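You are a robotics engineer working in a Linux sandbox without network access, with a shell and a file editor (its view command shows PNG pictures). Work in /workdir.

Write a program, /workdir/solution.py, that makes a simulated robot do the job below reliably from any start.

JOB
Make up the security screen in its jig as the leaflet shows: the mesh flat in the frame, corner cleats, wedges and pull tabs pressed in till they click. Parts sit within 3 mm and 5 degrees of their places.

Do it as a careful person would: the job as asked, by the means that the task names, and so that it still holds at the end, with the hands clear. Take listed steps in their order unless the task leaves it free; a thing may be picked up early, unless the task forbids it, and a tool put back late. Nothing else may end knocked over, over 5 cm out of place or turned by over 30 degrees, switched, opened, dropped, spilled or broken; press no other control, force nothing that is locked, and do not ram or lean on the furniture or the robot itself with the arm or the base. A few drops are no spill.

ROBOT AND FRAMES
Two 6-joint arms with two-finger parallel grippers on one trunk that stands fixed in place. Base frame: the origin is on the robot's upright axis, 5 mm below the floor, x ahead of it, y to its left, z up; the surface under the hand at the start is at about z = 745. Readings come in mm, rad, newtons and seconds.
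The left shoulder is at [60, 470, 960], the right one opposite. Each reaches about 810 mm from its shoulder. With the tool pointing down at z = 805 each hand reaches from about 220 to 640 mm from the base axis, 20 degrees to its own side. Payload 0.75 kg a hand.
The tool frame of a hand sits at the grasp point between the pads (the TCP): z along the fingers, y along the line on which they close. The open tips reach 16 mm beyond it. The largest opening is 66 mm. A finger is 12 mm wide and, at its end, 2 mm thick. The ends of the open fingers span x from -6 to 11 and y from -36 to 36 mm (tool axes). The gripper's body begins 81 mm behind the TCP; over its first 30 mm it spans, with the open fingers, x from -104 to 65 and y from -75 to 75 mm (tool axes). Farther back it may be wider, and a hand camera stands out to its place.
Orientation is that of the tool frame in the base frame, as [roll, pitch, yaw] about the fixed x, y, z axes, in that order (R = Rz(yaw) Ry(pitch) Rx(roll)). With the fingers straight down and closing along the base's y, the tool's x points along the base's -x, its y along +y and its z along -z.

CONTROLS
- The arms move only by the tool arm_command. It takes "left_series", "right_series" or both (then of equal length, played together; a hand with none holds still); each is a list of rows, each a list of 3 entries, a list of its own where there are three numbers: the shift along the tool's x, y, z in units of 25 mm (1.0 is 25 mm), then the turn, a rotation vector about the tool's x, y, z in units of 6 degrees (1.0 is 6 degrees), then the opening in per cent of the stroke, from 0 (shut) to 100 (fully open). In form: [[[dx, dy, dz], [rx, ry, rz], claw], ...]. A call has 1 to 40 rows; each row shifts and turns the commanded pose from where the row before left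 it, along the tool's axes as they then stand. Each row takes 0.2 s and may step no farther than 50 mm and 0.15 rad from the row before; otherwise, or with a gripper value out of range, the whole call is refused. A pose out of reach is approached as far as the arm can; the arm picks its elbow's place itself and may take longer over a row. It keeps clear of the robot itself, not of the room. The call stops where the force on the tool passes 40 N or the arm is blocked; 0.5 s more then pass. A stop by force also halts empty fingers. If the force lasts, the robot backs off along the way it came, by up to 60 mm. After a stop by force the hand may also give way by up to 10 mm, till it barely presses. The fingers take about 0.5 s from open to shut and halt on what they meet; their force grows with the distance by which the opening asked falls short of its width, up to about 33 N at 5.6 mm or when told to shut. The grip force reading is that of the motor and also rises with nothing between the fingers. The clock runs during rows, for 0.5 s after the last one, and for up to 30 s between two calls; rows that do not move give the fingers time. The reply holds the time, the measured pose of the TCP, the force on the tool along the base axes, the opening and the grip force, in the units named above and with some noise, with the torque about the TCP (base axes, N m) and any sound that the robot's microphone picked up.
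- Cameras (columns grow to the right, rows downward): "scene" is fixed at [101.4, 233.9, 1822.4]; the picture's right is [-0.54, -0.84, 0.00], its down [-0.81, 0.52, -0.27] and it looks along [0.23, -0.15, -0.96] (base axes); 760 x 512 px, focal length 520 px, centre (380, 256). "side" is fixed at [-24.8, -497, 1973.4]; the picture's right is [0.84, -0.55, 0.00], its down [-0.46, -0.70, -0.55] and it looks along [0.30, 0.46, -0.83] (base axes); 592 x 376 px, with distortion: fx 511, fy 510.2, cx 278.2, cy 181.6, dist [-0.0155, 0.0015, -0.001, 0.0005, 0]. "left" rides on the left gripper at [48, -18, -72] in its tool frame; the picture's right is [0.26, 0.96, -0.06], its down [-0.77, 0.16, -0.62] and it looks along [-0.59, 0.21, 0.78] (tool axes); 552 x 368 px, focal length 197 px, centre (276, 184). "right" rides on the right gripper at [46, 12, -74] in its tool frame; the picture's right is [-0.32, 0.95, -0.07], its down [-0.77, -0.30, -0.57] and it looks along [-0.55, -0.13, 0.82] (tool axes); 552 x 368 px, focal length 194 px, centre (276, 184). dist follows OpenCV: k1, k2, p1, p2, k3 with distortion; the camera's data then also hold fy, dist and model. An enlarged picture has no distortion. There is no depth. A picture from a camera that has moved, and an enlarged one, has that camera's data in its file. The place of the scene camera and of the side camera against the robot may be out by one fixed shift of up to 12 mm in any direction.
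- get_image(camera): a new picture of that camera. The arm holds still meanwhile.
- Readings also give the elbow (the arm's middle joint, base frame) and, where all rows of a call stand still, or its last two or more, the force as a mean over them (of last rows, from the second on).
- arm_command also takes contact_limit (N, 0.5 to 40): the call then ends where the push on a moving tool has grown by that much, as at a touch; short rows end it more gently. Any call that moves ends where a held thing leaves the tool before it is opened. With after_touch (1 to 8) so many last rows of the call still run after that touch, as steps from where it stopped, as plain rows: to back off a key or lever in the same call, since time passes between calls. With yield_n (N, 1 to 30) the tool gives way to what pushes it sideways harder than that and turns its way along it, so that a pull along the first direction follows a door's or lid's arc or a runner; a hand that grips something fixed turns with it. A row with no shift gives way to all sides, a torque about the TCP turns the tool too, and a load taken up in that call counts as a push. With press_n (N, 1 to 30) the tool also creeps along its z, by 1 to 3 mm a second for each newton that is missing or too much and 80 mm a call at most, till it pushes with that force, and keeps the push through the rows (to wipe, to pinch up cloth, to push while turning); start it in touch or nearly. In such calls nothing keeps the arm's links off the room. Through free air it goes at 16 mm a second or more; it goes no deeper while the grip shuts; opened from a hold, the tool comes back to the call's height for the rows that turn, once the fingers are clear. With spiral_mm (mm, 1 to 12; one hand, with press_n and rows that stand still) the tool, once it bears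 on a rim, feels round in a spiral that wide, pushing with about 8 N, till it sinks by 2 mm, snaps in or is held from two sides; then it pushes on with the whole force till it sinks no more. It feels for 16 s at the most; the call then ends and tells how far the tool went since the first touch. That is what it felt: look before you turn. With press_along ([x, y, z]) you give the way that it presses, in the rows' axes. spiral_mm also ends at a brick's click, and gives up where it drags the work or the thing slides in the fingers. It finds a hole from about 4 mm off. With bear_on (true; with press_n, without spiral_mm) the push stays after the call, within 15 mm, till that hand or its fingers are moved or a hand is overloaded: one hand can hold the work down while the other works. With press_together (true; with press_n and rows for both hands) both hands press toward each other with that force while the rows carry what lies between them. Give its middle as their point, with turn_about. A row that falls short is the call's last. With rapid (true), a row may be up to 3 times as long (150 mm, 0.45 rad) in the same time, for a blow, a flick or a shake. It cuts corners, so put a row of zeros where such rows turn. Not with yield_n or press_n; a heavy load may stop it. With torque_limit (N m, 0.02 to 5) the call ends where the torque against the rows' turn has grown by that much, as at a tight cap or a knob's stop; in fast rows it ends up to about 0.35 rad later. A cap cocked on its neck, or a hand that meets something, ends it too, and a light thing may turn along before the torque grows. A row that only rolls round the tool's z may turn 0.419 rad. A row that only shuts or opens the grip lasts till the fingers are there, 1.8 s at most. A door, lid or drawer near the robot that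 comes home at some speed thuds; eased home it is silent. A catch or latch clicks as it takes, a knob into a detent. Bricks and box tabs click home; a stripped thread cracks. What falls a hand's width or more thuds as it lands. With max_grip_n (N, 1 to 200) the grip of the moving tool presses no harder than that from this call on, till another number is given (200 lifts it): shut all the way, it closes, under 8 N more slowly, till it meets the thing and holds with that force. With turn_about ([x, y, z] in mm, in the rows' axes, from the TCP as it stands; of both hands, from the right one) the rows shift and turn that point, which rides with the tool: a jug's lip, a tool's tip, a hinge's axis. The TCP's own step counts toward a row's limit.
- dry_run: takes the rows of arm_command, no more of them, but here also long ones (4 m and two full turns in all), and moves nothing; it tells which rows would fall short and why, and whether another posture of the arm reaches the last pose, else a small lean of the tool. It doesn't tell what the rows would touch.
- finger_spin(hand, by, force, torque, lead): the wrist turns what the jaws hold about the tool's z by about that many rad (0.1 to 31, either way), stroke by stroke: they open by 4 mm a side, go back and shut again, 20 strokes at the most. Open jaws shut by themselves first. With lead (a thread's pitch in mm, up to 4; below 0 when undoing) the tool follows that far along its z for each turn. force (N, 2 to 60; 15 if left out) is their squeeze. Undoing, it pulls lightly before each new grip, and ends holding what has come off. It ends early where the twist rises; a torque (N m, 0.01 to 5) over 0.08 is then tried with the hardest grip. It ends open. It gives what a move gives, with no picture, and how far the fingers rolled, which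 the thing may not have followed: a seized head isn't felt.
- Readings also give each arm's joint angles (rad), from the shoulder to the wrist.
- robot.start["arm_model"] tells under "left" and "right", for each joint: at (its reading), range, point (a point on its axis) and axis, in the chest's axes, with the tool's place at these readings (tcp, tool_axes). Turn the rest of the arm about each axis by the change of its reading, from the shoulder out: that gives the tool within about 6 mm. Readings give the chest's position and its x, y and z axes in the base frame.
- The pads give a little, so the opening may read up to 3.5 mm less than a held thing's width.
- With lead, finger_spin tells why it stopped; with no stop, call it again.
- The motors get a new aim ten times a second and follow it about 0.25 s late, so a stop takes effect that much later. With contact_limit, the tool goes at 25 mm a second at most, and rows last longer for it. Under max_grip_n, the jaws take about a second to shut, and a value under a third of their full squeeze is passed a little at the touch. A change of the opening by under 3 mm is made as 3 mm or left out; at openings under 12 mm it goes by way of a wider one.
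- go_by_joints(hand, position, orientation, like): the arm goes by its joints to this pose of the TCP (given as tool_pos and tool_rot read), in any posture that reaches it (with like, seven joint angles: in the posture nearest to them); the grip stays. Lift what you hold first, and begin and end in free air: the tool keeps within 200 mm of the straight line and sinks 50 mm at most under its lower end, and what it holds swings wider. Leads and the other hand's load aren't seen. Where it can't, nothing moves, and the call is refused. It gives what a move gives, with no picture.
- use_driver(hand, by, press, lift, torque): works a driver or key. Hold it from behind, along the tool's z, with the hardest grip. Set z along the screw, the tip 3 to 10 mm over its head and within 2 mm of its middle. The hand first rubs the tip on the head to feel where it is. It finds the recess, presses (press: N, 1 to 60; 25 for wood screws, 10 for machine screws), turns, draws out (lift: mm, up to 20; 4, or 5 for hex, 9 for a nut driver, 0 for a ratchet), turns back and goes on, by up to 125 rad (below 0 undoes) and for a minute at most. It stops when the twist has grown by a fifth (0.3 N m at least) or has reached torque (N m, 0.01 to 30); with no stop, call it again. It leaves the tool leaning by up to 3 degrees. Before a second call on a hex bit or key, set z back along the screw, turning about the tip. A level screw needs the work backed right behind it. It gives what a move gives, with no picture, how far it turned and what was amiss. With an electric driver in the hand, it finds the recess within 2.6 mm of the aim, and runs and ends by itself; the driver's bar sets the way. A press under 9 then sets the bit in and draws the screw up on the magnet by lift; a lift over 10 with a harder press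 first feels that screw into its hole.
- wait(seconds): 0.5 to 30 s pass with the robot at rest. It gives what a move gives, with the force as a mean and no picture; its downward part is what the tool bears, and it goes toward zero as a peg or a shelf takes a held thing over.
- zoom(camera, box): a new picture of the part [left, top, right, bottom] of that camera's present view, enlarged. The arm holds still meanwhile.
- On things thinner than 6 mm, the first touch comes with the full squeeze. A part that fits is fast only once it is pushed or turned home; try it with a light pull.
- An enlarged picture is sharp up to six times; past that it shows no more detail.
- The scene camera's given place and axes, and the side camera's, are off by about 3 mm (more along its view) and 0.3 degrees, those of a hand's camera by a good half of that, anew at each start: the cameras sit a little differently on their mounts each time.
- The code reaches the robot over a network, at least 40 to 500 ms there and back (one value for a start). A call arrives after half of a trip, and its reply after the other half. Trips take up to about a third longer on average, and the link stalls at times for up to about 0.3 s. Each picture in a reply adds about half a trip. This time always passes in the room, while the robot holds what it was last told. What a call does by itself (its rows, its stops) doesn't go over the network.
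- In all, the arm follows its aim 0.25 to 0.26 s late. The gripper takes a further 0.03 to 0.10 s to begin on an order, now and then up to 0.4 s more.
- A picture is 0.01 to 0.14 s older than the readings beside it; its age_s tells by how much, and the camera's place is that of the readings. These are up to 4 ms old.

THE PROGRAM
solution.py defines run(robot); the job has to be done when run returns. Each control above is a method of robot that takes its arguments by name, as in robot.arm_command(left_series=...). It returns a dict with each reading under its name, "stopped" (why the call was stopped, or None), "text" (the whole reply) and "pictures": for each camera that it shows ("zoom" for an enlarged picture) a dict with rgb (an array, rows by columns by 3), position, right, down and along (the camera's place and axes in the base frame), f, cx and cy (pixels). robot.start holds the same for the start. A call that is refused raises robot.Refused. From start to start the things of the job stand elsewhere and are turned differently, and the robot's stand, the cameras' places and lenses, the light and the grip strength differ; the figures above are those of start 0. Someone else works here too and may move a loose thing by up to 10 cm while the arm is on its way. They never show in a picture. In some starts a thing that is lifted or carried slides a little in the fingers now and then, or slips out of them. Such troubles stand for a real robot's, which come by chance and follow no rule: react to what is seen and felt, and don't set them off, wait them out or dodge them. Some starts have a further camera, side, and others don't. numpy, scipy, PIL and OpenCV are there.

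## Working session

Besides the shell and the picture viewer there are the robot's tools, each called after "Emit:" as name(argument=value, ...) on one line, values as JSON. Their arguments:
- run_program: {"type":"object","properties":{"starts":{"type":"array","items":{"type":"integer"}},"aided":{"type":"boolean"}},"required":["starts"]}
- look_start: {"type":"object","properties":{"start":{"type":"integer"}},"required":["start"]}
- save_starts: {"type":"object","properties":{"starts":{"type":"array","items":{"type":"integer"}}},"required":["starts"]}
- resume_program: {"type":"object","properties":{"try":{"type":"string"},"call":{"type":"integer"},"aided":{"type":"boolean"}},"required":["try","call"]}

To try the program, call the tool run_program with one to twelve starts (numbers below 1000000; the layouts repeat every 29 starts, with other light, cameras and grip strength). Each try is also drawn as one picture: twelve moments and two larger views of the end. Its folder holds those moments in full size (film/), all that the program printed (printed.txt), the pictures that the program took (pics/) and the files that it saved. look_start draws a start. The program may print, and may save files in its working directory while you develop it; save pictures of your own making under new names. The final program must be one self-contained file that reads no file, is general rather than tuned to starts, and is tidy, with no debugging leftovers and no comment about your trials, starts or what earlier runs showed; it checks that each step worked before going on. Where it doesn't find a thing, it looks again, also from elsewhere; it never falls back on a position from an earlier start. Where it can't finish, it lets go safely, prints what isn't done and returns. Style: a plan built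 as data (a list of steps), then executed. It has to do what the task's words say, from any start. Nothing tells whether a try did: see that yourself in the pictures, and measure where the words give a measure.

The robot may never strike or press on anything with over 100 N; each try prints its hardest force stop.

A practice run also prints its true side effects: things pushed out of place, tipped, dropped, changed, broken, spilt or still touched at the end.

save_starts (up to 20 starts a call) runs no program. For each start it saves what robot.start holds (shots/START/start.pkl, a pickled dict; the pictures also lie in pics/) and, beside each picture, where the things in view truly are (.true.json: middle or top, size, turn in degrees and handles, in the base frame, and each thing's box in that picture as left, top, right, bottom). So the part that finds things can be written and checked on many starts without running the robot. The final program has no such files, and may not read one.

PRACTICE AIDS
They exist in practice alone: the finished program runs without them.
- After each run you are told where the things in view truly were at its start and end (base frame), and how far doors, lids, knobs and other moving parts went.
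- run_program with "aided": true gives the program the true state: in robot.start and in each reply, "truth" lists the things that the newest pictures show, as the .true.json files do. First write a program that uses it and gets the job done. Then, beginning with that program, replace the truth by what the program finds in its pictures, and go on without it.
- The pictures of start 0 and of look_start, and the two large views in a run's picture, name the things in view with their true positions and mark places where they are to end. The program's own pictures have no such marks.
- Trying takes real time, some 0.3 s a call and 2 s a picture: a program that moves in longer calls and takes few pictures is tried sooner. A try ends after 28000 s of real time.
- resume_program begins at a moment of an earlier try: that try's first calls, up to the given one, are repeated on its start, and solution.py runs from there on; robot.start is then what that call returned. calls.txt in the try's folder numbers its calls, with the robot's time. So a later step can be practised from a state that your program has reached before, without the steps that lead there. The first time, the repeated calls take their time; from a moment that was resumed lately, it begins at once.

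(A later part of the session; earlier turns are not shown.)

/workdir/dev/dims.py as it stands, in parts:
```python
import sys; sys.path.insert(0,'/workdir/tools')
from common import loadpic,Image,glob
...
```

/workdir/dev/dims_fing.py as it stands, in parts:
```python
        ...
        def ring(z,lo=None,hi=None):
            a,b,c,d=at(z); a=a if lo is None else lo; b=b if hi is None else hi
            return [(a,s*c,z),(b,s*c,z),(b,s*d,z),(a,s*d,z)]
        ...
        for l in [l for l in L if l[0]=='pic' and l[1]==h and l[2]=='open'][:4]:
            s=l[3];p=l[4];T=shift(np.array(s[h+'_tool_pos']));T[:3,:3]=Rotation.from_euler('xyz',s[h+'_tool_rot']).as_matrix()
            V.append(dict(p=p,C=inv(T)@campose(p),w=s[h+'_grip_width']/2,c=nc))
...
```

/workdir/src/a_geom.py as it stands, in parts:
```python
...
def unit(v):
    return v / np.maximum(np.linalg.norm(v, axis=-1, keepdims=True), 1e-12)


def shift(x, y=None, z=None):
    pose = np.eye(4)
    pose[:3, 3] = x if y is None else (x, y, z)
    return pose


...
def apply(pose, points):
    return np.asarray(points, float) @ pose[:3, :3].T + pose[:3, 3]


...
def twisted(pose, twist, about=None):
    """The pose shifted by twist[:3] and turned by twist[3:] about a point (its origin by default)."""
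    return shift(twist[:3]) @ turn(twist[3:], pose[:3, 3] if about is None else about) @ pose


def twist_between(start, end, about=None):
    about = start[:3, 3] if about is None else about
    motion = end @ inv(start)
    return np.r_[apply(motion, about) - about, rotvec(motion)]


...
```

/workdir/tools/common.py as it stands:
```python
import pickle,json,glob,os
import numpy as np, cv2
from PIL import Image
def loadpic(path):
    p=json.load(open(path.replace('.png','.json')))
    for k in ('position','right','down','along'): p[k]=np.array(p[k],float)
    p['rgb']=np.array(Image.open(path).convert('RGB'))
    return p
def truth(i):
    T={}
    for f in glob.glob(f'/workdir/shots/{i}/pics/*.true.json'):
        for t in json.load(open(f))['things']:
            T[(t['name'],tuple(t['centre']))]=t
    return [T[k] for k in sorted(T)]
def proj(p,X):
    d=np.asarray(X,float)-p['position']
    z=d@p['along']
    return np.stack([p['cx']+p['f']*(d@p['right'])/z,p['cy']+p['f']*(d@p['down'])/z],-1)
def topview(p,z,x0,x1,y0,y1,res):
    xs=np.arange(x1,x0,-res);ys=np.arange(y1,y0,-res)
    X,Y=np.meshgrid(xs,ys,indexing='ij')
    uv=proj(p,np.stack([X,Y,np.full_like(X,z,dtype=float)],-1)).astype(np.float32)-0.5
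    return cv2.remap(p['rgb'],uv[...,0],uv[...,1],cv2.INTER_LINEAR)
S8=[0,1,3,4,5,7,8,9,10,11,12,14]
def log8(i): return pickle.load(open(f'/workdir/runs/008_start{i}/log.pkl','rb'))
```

View /tmp/a.png

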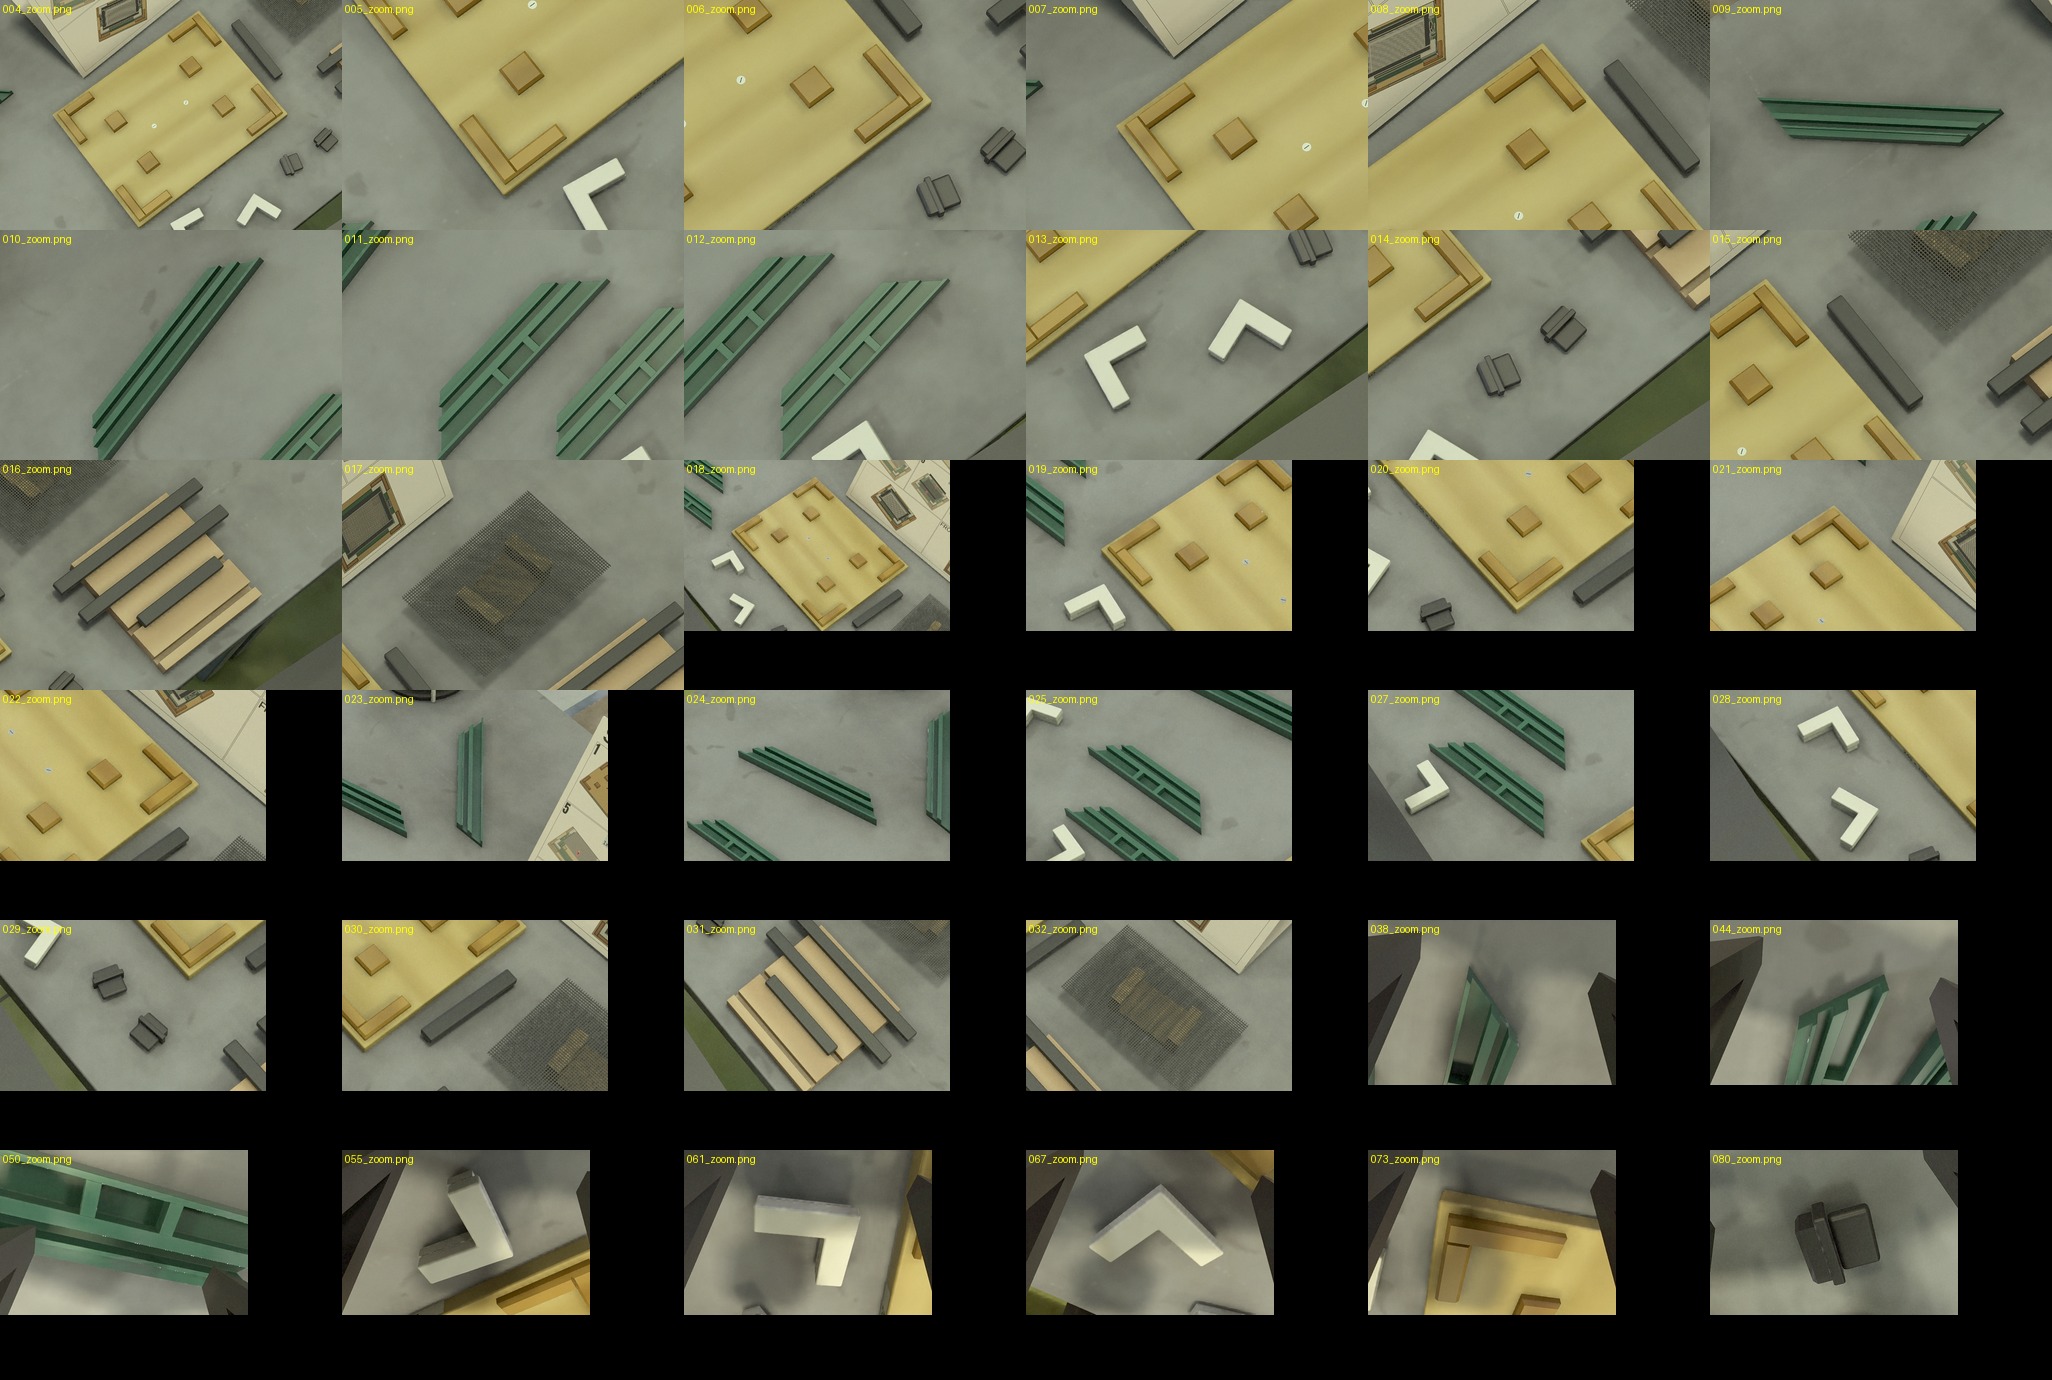

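```bash
cd /workdir && cat > src/b_shape.py <<'E'
# ---------------------------------------------------------------- solid models

# A solid is a convex body through rings of equally many points; its edges may be rounded.
Solid = namedtuple('Solid', 'rings colour rounding', defaults=(0.0,))
Body = namedtuple('Body', 'shape pose')

GREY, YELLOW, BROWN, GREEN = (120, 120, 118), (215, 180, 105), (190, 140, 80), (48, 92, 60)
WHITE, DARK, STEEL, BLACK = (225, 222, 210), (58, 58, 56), (66, 66, 62), (44, 44, 44)


def block(xs, ys, zs, colour, rounding=0.0, top=None, foot=None):
    """A box; top and foot give the width and height of a chamfer there."""
    (x0, x1), (y0, y1), (z0, z1) = sorted(xs), sorted(ys), zs
    levels = [(z0, foot[0]), (z0 + foot[1], 0)] if foot else [(z0, 0)]
    levels += [(z1 - top[1], 0), (z1, top[0])] if top else [(z1, 0)]
    return Solid([[(x0 + d, y0 + d, z), (x1 - d, y0 + d, z), (x1 - d, y1 - d, z), (x0 + d, y1 - d, z)]
                  for z, d in levels], colour, rounding)


def faces_and_edges(rings):
    """The planes of a convex solid, and its edges with the normals of the two faces beside each."""
    count, sides = rings.shape[:2]
    following = np.roll(rings, -1, 1)
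    walls = np.cross(following[1:] - rings[:-1], rings[1:] - following[:-1]).reshape(-1, 3)
    lids = [np.cross(ring[1] - ring[0], ring[2] - ring[0]) for ring in (rings[0], rings[-1])]
    anchors = np.vstack([rings[:-1].reshape(-1, 3), rings[0, 0], rings[-1, 0]])
    normals = unit(np.vstack([walls, lids]))
    normals *= np.sign(((anchors - rings.mean((0, 1))) * normals).sum(1))[:, None]
    edges = []
    for level, i in itertools.product(range(count), range(sides)):
        below = (level - 1) * sides + i if level else -2
        above = level * sides + i if level < count - 1 else -1
        edges.append((rings[level, i], following[level, i], normals[below], normals[above]))
        if level < count - 1:
            beside = level * sides + (i - 1) % sides
            edges.append((rings[level, i], rings[level + 1, i], normals[beside], normals[above]))
    return np.c_[normals, (normals * anchors).sum(1)], edges


class Shape:
    """A union of solids, with points sampled along their edges."""
    SPACING = 1.2

    def __init__(self, solids, scale=1.0):
        planes, rows, corners = [], [], []
        for solid in solids:
            rings = np.array(solid.rings, float) * scale
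            faces, edges = faces_and_edges(rings)
            planes.append(faces)
            corners.append(rings.reshape(-1, 3))
            for a, b, first, second in edges:
                count = max(1, round(np.linalg.norm(b - a) / self.SPACING))
                points = a + np.outer((np.arange(count) + 0.5) / count, b - a)
                rows.append(np.c_[points, np.tile(np.r_[unit(b - a), first, second, solid.rounding], (count, 1))])
        most = max(len(faces) for faces in planes)
        planes = np.array([faces[np.arange(most) % len(faces)] for faces in planes])
        self.normals, self.offsets = planes[..., :3], planes[..., 3]
        self.colours = np.array([solid.colour for solid in solids], float)
        self.lows, self.highs = (np.array([pick(c, axis=0) for c in corners]) for pick in (np.min, np.max))
        self.corners = np.vstack(corners)
        self.low, self.high = self.corners.min(0), self.corners.max(0)
        self.middle = (self.low + self.high) / 2
        self.radius = np.linalg.norm(self.high - self.low) / 2
        rows = np.vstack(rows)
        self.points, self.tangents, self.first, self.second = np.split(rows[:, :12], 4, axis=1)
        self.rounding = rows[:, 12]
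        self.rank = np.arange(len(rows)) * 0.6180339887 % 1

    def distance(self, points, within=30.0):
        """About how far the points lie outside the shape, up to a limit; below zero inside."""
        result = np.full(len(points), within)
        near = np.flatnonzero(((points > self.low - within) & (points < self.high + within)).all(1))
        if len(near):
            heights = (points[near] @ self.normals.reshape(-1, 3).T).reshape(-1, *self.offsets.shape)
            result[near] = np.minimum((heights - self.offsets).max(2).min(1), within)
        return result

    def cast(self, eye, rays):
        """For the rays that hit the shape: their numbers, lengths, and the normals and colours they meet."""
        rays = np.where(np.abs(rays) < 1e-9, 1e-9, rays)

        def passes(low, high, directions):
            a, b = (low - eye) / directions, (high - eye) / directions
            return np.maximum(np.minimum(a, b).max(-1), 0) <= np.maximum(a, b).min(-1)

        near = np.flatnonzero(passes(self.low, self.high, rays))
        ray, solid = np.nonzero(passes(self.lows, self.highs, rays[near, None]))
        ray = near[ray]
        rate = np.einsum('nkj,nj->nk', self.normals[solid], rays[ray])
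        rate = np.where(np.abs(rate) < 1e-12, 1e-12, rate)
        crossing = (self.offsets - self.normals @ eye)[solid] / rate
        entries = np.where(rate < 0, crossing, -np.inf)
        length = entries.max(1)
        hits = np.flatnonzero((length > 0) & (length < np.where(rate > 0, crossing, np.inf).min(1)))
        hits = hits[np.argsort(length[hits])]
        hits = hits[np.unique(ray[hits], return_index=True)[1]]
        return ray[hits], length[hits], self.normals[solid[hits], entries[hits].argmax(1)], self.colours[solid[hits]]


SIDES = (1, -1)
QUARTERS = tuple(itertools.product(SIDES, SIDES))
FRAME_LONG, FRAME_SHORT = 120.0, 90.0
BAR_WIDTH, BAR_HEIGHT, BAR_FLOOR, BAR_LEDGE = 36.0, 14.0, 6.0, 11.4
PLATE, REST_HEIGHT, BOARD_FLOOR = 12.0, 26.0, 9.0


def jig_solids():
    """Origin in the middle of the plate's top, x along the long bars."""
    solids = [block((-140, 140), (-110, 110), (-PLATE, 0), YELLOW, 1.5)]
    stops = (((120.4, 134.4), (44.4, 104.4)), ((74.4, 122.4), (90.4, 104.4)), ((58, 83.6), (28, 53.6)))
    for (a, b), (xs, ys) in itertools.product(QUARTERS, stops):
        solids.append(block(np.multiply(a, xs), np.multiply(b, ys), (0, 6.8), BROWN, top=(2, 3)))
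    return solids


def bar_solids(half, pocket):
    """Origin under the middle of the outer wall, y inward."""
    steps = (0, 2.4, 14.8, 20.9, 27.3, 29.3, BAR_WIDTH)
    heights = (BAR_HEIGHT, BAR_FLOOR, BAR_HEIGHT, BAR_FLOOR, BAR_HEIGHT, BAR_LEDGE)
    solids = [Solid([[(end * (half - 0.35 - y), y, z) for y, z in ((a, 0), (b, 0), (b, h), (a, h))]
                     for end in SIDES], GREEN) for a, b, h in zip(steps, steps[1:], heights)]
    ribs = [block((end * 13.3, end * 19), (2.4, 14.8), (BAR_FLOOR, BAR_HEIGHT), GREEN) for end in SIDES]
    return solids + ribs * pocket


def cleat_solids():
    """Origin under the outer corner, the legs along x and y."""
    head, plug = ((0.3, 48.3), (0.3, 15.2)), ((2.7, 47.3), (2.7, 14.5))
    return ([block(*head[::way], (7.8, 15.6), WHITE, 1.0) for way in SIDES]
            + [block(*plug[::way], (0, 7.8), WHITE, foot=(1.2, 1.8)) for way in SIDES])


def wedge_solids(half, tongue):
    """Origin under the middle of the tongue, x along it."""
    return [block((-half, half), (-8, 8), (7, 15), DARK, 1.5),
            block((-tongue, tongue), (-3, 3), (0, 7), DARK, foot=(1.1, 1.4))]


def tab_solids():
    """Origin under the middle of the plug, x along it."""
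    return [block((-13, 13), (-5.8, 5.8), (0, 7.8), DARK, foot=(1.2, 1.8)),
            block((-16, 16), (-6.7, 6.7), (7.8, 12), DARK, 0.9),
            block((-13, 13), (-3.5, 3.5), (12, 28.6), DARK, 2.0)]


def mesh_solids():
    return [block((-90, 90), (-60, 60), (0, 2), STEEL)]


def rest_solids():
    return ([block((-40, 40), (-29, 29), (0, 8), BROWN)]
            + [block((end * 36, end * 52), (-29, 29), (0, REST_HEIGHT), BROWN) for end in SIDES])


def board_solids():
    """Origin under the middle of the wedge board, x along its four grooves."""
    walls = (-78, -66.3, -59.7, -24.3, -17.7, 17.7, 24.3, 59.7, 66.3, 78)
    return ([block((-70, 70), (-78, 78), (0, BOARD_FLOOR), YELLOW)]
            + [block((-70, 70), ys, (BOARD_FLOOR, 16), YELLOW) for ys in zip(walls[::2], walls[1::2])])


TIP = np.array([3.4, 0.0, 15.4])
FINGER_SECTIONS = ((15.4, -1.3, 8.6, -0.1, 0.7), (-30, -16.3, 17.9, 3.6, 20.5), (-62, -30, 26, 5, 36))


def finger_solids(opening, sections=FINGER_SECTIONS):
    """Both fingers in the tool frame."""
    solids = []
    for side in SIDES:
        rings = [[(x, side * (opening / 2 + y), z) for x, y in ((x0, y0), (x1, y0), (x1, y1), (x0, y1))]
                 for z, x0, x1, y0, y1 in sections]
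        solids += [Solid(pair, BLACK) for pair in zip(rings, rings[1:])]
    return solids


E
cat > src/c_match.py <<'E'
# ---------------------------------------------------------------- matching models to pictures

Edges = namedtuple('Edges', 'points normals contrast weight blur')
Match = namedtuple('Match', 'motion information score share count')


class View:
    """A picture with the pose of its camera (x right, y down, z along the view)."""

    def __init__(self, picture, pose=None):
        self.rgb = np.asarray(picture['rgb'], np.float32)
        self.focal = picture['f']
        self.centre = np.array([picture['cx'], picture['cy']]) - 0.5
        self.size = np.array(self.rgb.shape[1::-1])
        self.told = shift(np.array(picture['position'], float))
        u, _, v = np.linalg.svd(np.array([picture[axis] for axis in ('right', 'down', 'along')], float).T)
        self.told[:3, :3] = u @ v
        self.pose = self.told if pose is None else pose
        self.smooth = cv2.GaussianBlur(self.rgb, (0, 0), 0.6)

    def project(self, points):
        """Pixels and depths of the points."""
        local = (np.asarray(points, float) - self.pose[:3, 3]) @ self.pose[:3, :3]
        return self.centre + self.focal * local[..., :2] / np.maximum(local[..., 2:], 1e-3), local[..., 2]

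    def rays(self, pixels):
        """Directions through the pixels, each of unit depth."""
        flat = (np.asarray(pixels, float) - self.centre) / self.focal
        return flat @ self.pose[:3, :2].T + self.pose[:3, 2]

    def shows(self, pixels, margin=4):
        return ((pixels > margin) & (pixels < self.size - 1 - margin)).all(-1)


def sample(image, pixels):
    pixels = pixels.astype(np.float32)
    return cv2.remap(image, pixels[..., 0], pixels[..., 1], cv2.INTER_LINEAR, borderMode=cv2.BORDER_REPLICATE)


def first_hits(view, pixels, bodies, floor):
    """Depth, point, normal and colour of what the models show at the pixels; the table is the backdrop."""
    eye, rays = view.pose[:3, 3], view.rays(pixels)
    depth = (floor - eye[2]) / np.minimum(rays[:, 2], -1e-3)
    normals, colours = np.tile(Z, (len(rays), 1)), np.tile(np.array(GREY, float), (len(rays), 1))
    nearest = np.full(len(rays), np.inf)
    for shape, pose in bodies:
        hit, length, normal, colour = shape.cast(apply(inv(pose), eye), rays @ pose[:3, :3])
        nearer = length < nearest[hit]
        hit = hit[nearer]
        nearest[hit], normals[hit], colours[hit] = length[nearer], normal[nearer] @ pose[:3, :3].T, colour[nearer]
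    return nearest, eye + rays * np.where(np.isfinite(nearest), nearest, depth)[:, None], normals, colours


def visible_edges(view, bodies, others, most=700):
    """Points on those edges of the bodies that should show in the view, with the contrast to expect."""
    eye, found = view.pose[:3, 3], []
    for shape, pose in bodies:
        points, tangents = apply(pose, shape.points), shape.tangents @ pose[:3, :3].T
        pixels, depth = view.project(points)
        run = view.project(points + Shape.SPACING * tangents)[0] - pixels
        rank = shape.rank / np.maximum(np.linalg.norm(run, axis=1), 1e-6)
        use = view.shows(pixels) & (depth > 20) & (rank < 0.3)
        found.append((points[use], tangents[use], pixels[use], depth[use], unit(run[use]), rank[use],
                      shape.first[use] @ pose[:3, :3].T, shape.second[use] @ pose[:3, :3].T, shape.rounding[use]))
    found = [np.concatenate(column) for column in zip(*found)]
    facing = np.array([((eye - found[0]) * normals).sum(1) > 0 for normals in found[6:8]])
    use = np.flatnonzero(facing.any(0))
    use = use[np.argsort(found[5][use])[:3 * most]]
    points, tangents, pixels, depth, run, _, first, second, rounding = (column[use] for column in found)
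    outline = ~facing.all(0)[use]
    across = run[:, ::-1] * (-1, 1)

    beside = np.vstack([pixels - 1.1 * across, pixels + 1.1 * across])
    hits = first_hits(view, beside, [*bodies, *others], points[:, 2].min(initial=eye[2]) - 1)
    depths, spots, normals, colours = (np.array(np.split(column, 2)) for column in hits)
    own = np.abs(((points - spots) * normals).sum(2)) < 0.1
    tones = np.log(colours * (0.65 + 0.35 * normals[..., 2:]) + 20)
    contrast = tones[1] - tones[0]
    strength = np.linalg.norm(contrast, axis=1)
    seen = (own | (depths > depth)).all(0) & ((strength > 0.02) | ~own.all(0) | (normals[0] != normals[1]).any(1))

    skin = unit(np.cross(points - eye, tangents))
    skin = np.where(outline[:, None], skin * np.sign((skin * (first + second)).sum(1))[:, None], unit(first + second))
    points = points + rounding[:, None] * (skin - first - second)
    blur = np.hypot(1, np.where(outline, 0.1, 0.6) * rounding * view.focal / depth)
    sure = (strength > 0.45) & (colours[0] != colours[1]).any(1)
    use = np.flatnonzero(seen)[:most]
    return Edges(points[use], across[use], (unit(contrast) * sure[:, None])[use],
                 np.where(sure, 1.0, np.clip(strength, 0.25, 0.6))[use], blur[use])


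def edge_rates(view, edges, pivot):
    """How far each edge point moves across its edge, in pixels, for each component of a twist."""
    pixels, depth = view.project(edges.points)
    slope = np.c_[edges.normals * view.focal, -(edges.normals * (pixels - view.centre)).sum(1)] / depth[:, None]
    slope = slope @ view.pose[:3, :3].T
    return np.c_[slope, np.cross(edges.points - pivot, slope)]


def edge_evidence(steps, contrast, half):
    """How much the steps of log colour look like the expected edges, from 0 to 1."""
    size = np.where(contrast.any(-1), np.maximum((steps * contrast).sum(-1), 0) / 2, np.linalg.norm(steps, axis=-1))
    return size ** 2 / (size ** 2 + half ** 2)


def edge_peaks(view, edges, reach, count):
    """The likeliest picture edges across each model edge: their offsets in pixels and their evidence."""
    offsets = np.arange(-reach - 2, reach + 2.01, 0.5)
    lines = view.project(edges.points)[0][:, None] + offsets[:, None] * edges.normals[:, None]
    along = edges.normals[:, None, ::-1] * (-1, 1)
    profile = sum(sample(view.smooth, lines + k * along) for k in (-2.4, -1.2, 0, 1.2, 2.4)) / 5
    slope = np.linalg.norm(profile[:, 4:-2] - profile[:, 2:-4], axis=2)
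    before, here, after = slope[:, :-2], slope[:, 1:-1], slope[:, 2:]
    tones = np.log(profile + 20)
    evidence = edge_evidence(tones[:, 7:-1] - tones[:, 1:-7], edges.contrast[:, None], 0.12)
    evidence *= (here >= before) & (here > after)
    places = offsets[4:-4] + np.clip(0.25 * (before - after) / np.minimum(before - 2 * here + after, -1e-6), -1, 1)
    best = np.argsort(-evidence, axis=1)[:, :count]
    return np.take_along_axis(places, best, 1), np.take_along_axis(evidence, best, 1)


def draws(covariance, count):
    """Twists spread by the covariance; the first is zero."""
    values, axes = np.linalg.eigh(covariance)
    noise = np.random.default_rng(count).standard_normal((count, 6))
    noise[0] = 0
    return noise * np.sqrt(np.maximum(values, 0)) @ axes.T


def distinct(twists, scores, rates, apart, count):
    """The best twists that move the edges differently from each other."""
    metric, kept = rates.T @ rates / len(rates), []
    twists = twists[np.argsort(-scores)]
    while len(twists) and len(kept) < count:
        kept.append(twists[0])
        gaps = twists - twists[0]
        twists = twists[((gaps @ metric) * gaps).sum(1) > apart ** 2]
    return kept


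def rough_twists(view, edges, pivot, doubt, count):
    """Searches widely, on a blurred picture, for twists that lay the model's edges near edges."""
    rates = edge_rates(view, edges, pivot)
    edges = Edges(*(column[:220] for column in edges))
    tones = np.log(view.smooth + 20)
    stiffness = np.linalg.inv(doubt)

    def scores(twists, blur):
        image = cv2.GaussianBlur(tones, (0, 0), blur)
        turns = Rotation.from_rotvec(twists[:, 3:]).as_matrix()
        pixels = view.project((edges.points - pivot) @ turns.transpose(0, 2, 1) + (pivot + twists[:, None, :3]))[0]
        steps = sample(image, pixels + 1.5 * blur * edges.normals) - sample(image, pixels - 1.5 * blur * edges.normals)
        fit = edge_evidence(steps, edges.contrast.astype(np.float32), 0.25) @ edges.weight / edges.weight.sum()
        return fit - 0.004 * ((twists @ stiffness) * twists).sum(1)

    twists = 1.2 * draws(doubt, 2500)
    for blur, keep in ((4.0, 24), (2.5, 16)):
        best = distinct(twists, scores(twists, blur), rates, 1.5 * blur, keep)
        local = np.linalg.inv(stiffness + rates.T @ rates / len(rates) / (0.6 * blur) ** 2)
        twists = (np.array(best)[:, None] + draws(local, 60)).reshape(-1, 6)
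    return distinct(twists, scores(twists, 2.0), rates, 6.0, count)


def settle(rates, peaks, edges, stiffness, pull, twists, windows):
    """Moves each twist to where the model's edges lie on peaks; gives the best, its fit and information."""
    places, evidence = (column.astype(np.float32) for column in peaks)
    products = (rates[:, :, None] * rates[:, None]).reshape(-1, 36)
    for window in windows:
        width = (window * edges.blur).astype(np.float32)
        moved = (twists @ rates.T).astype(np.float32)
        bond = evidence / (1 + ((places - moved[..., None]) / width[:, None]) ** 2) ** 2
        choice = bond.argmax(2)
        aims = places[np.arange(len(places)), choice]
        bond = np.take_along_axis(bond, choice[..., None], 2)[..., 0] * edges.weight
        weights = bond / width ** 2
        information = (weights @ products).reshape(-1, 6, 6)
        twists = np.linalg.solve(information + stiffness, ((weights * aims) @ rates + stiffness @ pull)[..., None])[..., 0]
    best = np.argmax(bond.sum(1) - 0.7 * (((twists - pull) @ stiffness) * (twists - pull)).sum(1))
    return twists[best], bond[best].sum(), information[best]


def match(sights, bodies, pivot, doubt):
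    """The rigid motion of the bodies that fits the pictures best.

    sights are pairs of a view and the other bodies in it; doubt is the covariance of a twist about the pivot.
    """
    stiffness = np.linalg.inv(doubt)
    nothing = Match(np.eye(4), np.zeros((6, 6)), -np.inf, 0.0, 0.0)

    def refined(motion, reach, starts, windows):
        moved = [Body(shape, motion @ pose) for shape, pose in bodies]
        about = apply(motion, pivot)
        traced = [(view, visible_edges(view, moved, others)) for view, others in sights]
        traced = [(view, edges) for view, edges in traced if len(edges.points) > 5]
        if not traced:
            return nothing
        rates = np.vstack([edge_rates(view, edges, about) for view, edges in traced])
        peaks = [np.vstack(column) for column in zip(*(edge_peaks(*pair, reach, 2 + reach // 4) for pair in traced))]
        edges = Edges(*(np.concatenate(column) for column in zip(*(edges for _, edges in traced))))
        local = np.linalg.inv(stiffness + rates.T @ rates / len(rates) / (reach / 5) ** 2)
        pull = -twist_between(np.eye(4), motion, pivot)
        twist, fit, information = settle(rates, peaks, edges, stiffness, pull, draws(local, starts), windows)
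        total = edges.weight.sum()
        score = fit - 0.3 * total - 0.7 * (twist - pull) @ stiffness @ (twist - pull)
        return Match(twisted(motion, twist, about), information, score, fit / total, fit)

    view, others = sights[0]
    edges = visible_edges(view, bodies, others)
    if len(edges.points) <= 5:
        return nothing
    rates = edge_rates(view, edges, pivot)
    spread = np.sqrt(((rates @ doubt) * rates).sum(1).mean())
    twists = rough_twists(view, edges, pivot, doubt, 3) if spread > 4 else [np.zeros(6)]
    trials = [refined(twisted(np.eye(4), twist, pivot), 12, 40, (4, 3, 2.5, 2, 1.5, 1.5)) for twist in twists]
    trials = [refined(trial.motion, 6, 8, (2.5, 2, 1.5, 1.5)) for trial in sorted(trials, key=lambda t: -t.score)[:2]]
    return refined(max(trials, key=lambda trial: trial.score).motion, 4, 1, (1.5, 1.3, 1.3, 1.3))


def doubt_of(shifts, turns, axes=np.eye(3)):
    """The covariance of a twist from its deviations, in mm and degrees, along the given axes."""
    frame = np.kron(np.eye(2), axes[:3, :3])
    return frame @ np.diag(np.r_[np.ones(3) * shifts, np.ones(3) * turns * DEG] ** 2) @ frame.T


E
cat > dev/env.py <<'E'
import sys,glob,pickle,time,os
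os.environ.setdefault('OMP_NUM_THREADS','1');os.environ.setdefault('OPENBLAS_NUM_THREADS','1')
sys.path.insert(0,'/workdir/tools')
from common import loadpic,log8,S8,truth,Image
for f in sorted(glob.glob('/workdir/src/*.py')): exec(compile(open(f).read(),f,'exec'))
np.set_printoptions(linewidth=200,suppress=True,precision=2)
def overlay(view,bodies,others=(),g=0.7,im=None,col=(0,255,255)):
    if im is None: im=np.ascontiguousarray((255*(view.rgb/255.)**g).astype('uint8'))
    e=visible_edges(view,bodies,list(others))
    if len(e.points)==0: return im
    pl,ev=edge_peaks(view,e,3,2); ok=((abs(pl)<1.2*e.blur[:,None])&(ev>.3)).any(1)
    for u,o in zip(view.project(e.points)[0],ok): cv2.circle(im,(int(u[0]*16),int(u[1]*16)),12,col if o else (255,0,0),-1,cv2.LINE_AA,4)
    return im
def sheet(ims,cols=3,w=480,out='/tmp/a.png'):
    h=int(w*ims[0].shape[0]/ims[0].shape[1]); ims=[cv2.resize(i,(w,h),interpolation=cv2.INTER_AREA) for i in ims]
    while len(ims)%cols: ims.append(ims[0]*0)
    Image.fromarray(np.vstack([np.hstack(ims[k:k+cols]) for k in range(0,len(ims),cols)])).save(out)
def label(im,t): cv2.putText(im,t,(4,16),0,.55,(0,0,0),3);cv2.putText(im,t,(4,16),0,.55,(255,255,0),1); return im
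def readpose(s,h):
    T=shift(np.array(s[h+'_tool_pos'],float));T[:3,:3]=Rotation.from_euler('xyz',s[h+'_tool_rot']).as_matrix();return T
E
```

```text
(no output)
```

```bash
cd /workdir && cat >> dev/env.py <<'E'
class FakeScene:
    def __init__(s,i):
        L=log8(i); s.L=L
        s.full=[l for l in L if l[0]=='pic' and l[2]=='full'][0]; s.truth=s.full[6]; s.full=s.full[4]
        T=[l[1]['rgb'].astype('f4') for l in L if l[0]=='tile']; F=cv2.resize(s.full['rgb'].astype('f4'),(2280,1536))
        for k in range(9):
            r=F[k//3*512:][:512,k%3*760:][:,:760]; T[k]=T[k]*np.median((r+1)/(T[k]+1))
        s.big=np.vstack([np.hstack(T[k:k+3]) for k in(0,3,6)]); s.n=0
    def get_image(s,camera): return {'pictures':{'scene':s.full}}
    def zoom(s,camera,box):
        s.n+=1; l,t,r,b=box; k=760/(r-l); p=dict(s.full); p.update(f=p['f']*k,cx=(p['cx']-l)*k,cy=(p['cy']-t)*k)
        M=np.array([[3/k,0,3*l+1.5/k-.5],[0,3/k,3*t+1.5/k-.5]])
        p['rgb']=np.clip(cv2.warpAffine(s.big,M,(760,512),flags=cv2.WARP_INVERSE_MAP|cv2.INTER_CUBIC),0,255).astype('u1')
        return {'pictures':{'zoom':p}}
E
cat > /tmp/t.py <<'E'
exec(open('/workdir/dev/env.py').read())
ims=[]
for i in (0,5,7,10):
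    r=FakeScene(i); v=View(r.full); u=v.project([700,{0:110,5:-140,7:-45,10:-113}[i],800])[0]
    ims.append(label(np.ascontiguousarray(r.zoom('scene',[u[0]-170,u[1]-114.5,u[0]+170,u[1]+114.5])['pictures']['zoom']['rgb']),str(i)))
sheet(ims,2,620)
E
python3 /tmp/t.py
```

```text
(no output)
```

View /tmp/a.png

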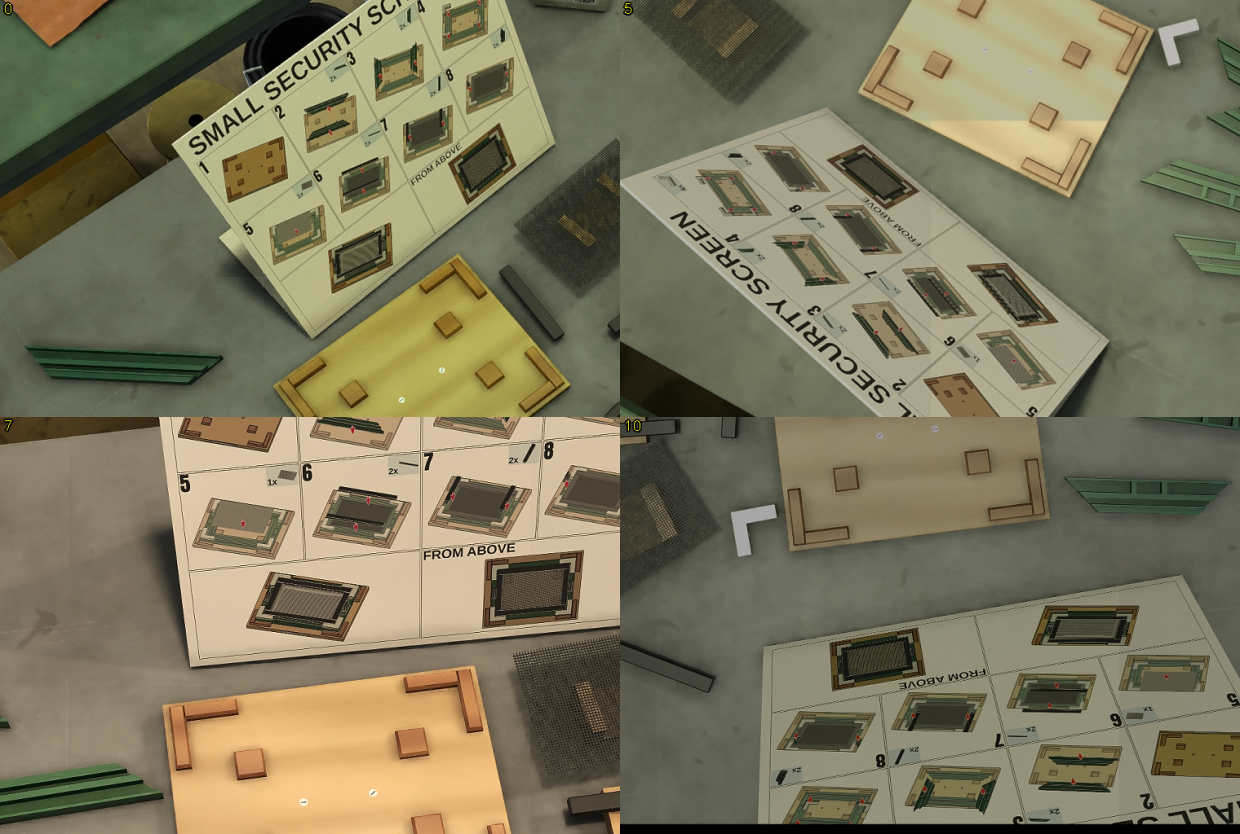

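```bash
cd /workdir && cat > /tmp/t.py <<'E'
exec(open('/workdir/dev/env.py').read())
P={0:[(312,339),(554,143),(172,146)],5:[(828-620,108),(1108-620,342),(622-620,176)],10:[(765-620,646-417),(1183-620,575-417),(762-620,822-417)]}
for i in P:
    r=FakeScene(i); v=View(r.full); u=v.project([700,{0:110,5:-140,7:-45,10:-113}[i],800])[0]
    v=View(r.zoom('scene',[u[0]-170,u[1]-114.5,u[0]+170,u[1]+114.5])['pictures']['zoom'])
    z=[t['foot_top_z'][0] for t in r.truth if 'bar' in t['name']][0]; s=[t['size'][0] for t in r.truth if 'long frame' in t['name']][0]/240
    R=v.rays(np.array(P[i])*760/620);e=v.pose[:3,3]; a,b=[e+k*(z-e[2])/k[2] for k in R[:2]]; d=unit(b-a); c=e+R[2]*((a-e)@d)/(R[2]@d)
    print(i,s,a,b,np.linalg.norm(b-a),c-a,np.linalg.norm(c-a),np.degrees(np.arccos(unit(c-a)[2])))
E
python3 /tmp/t.py
```

```text
0 1.0 [578.68 189.54 745.  ] [ 643.8  -208.82  745.  ] 403.6484039147986 [148.83  24.33 241.87] 285.03523128853845 31.942699432755706
5 0.9791666666666666 [ 634.13 -312.76  739.  ] [760.74  80.26 739.  ] 412.9156043847344 [136.81 -44.07 259.26] 296.4392962871611 29.0035736040995
10 0.9833333333333333 [ 707.52 -284.92  744.  ] [688.38 156.59 744.  ] 441.92418532135247 [118.94   5.16 183.67] 218.88152187584024 32.94996341849366
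```

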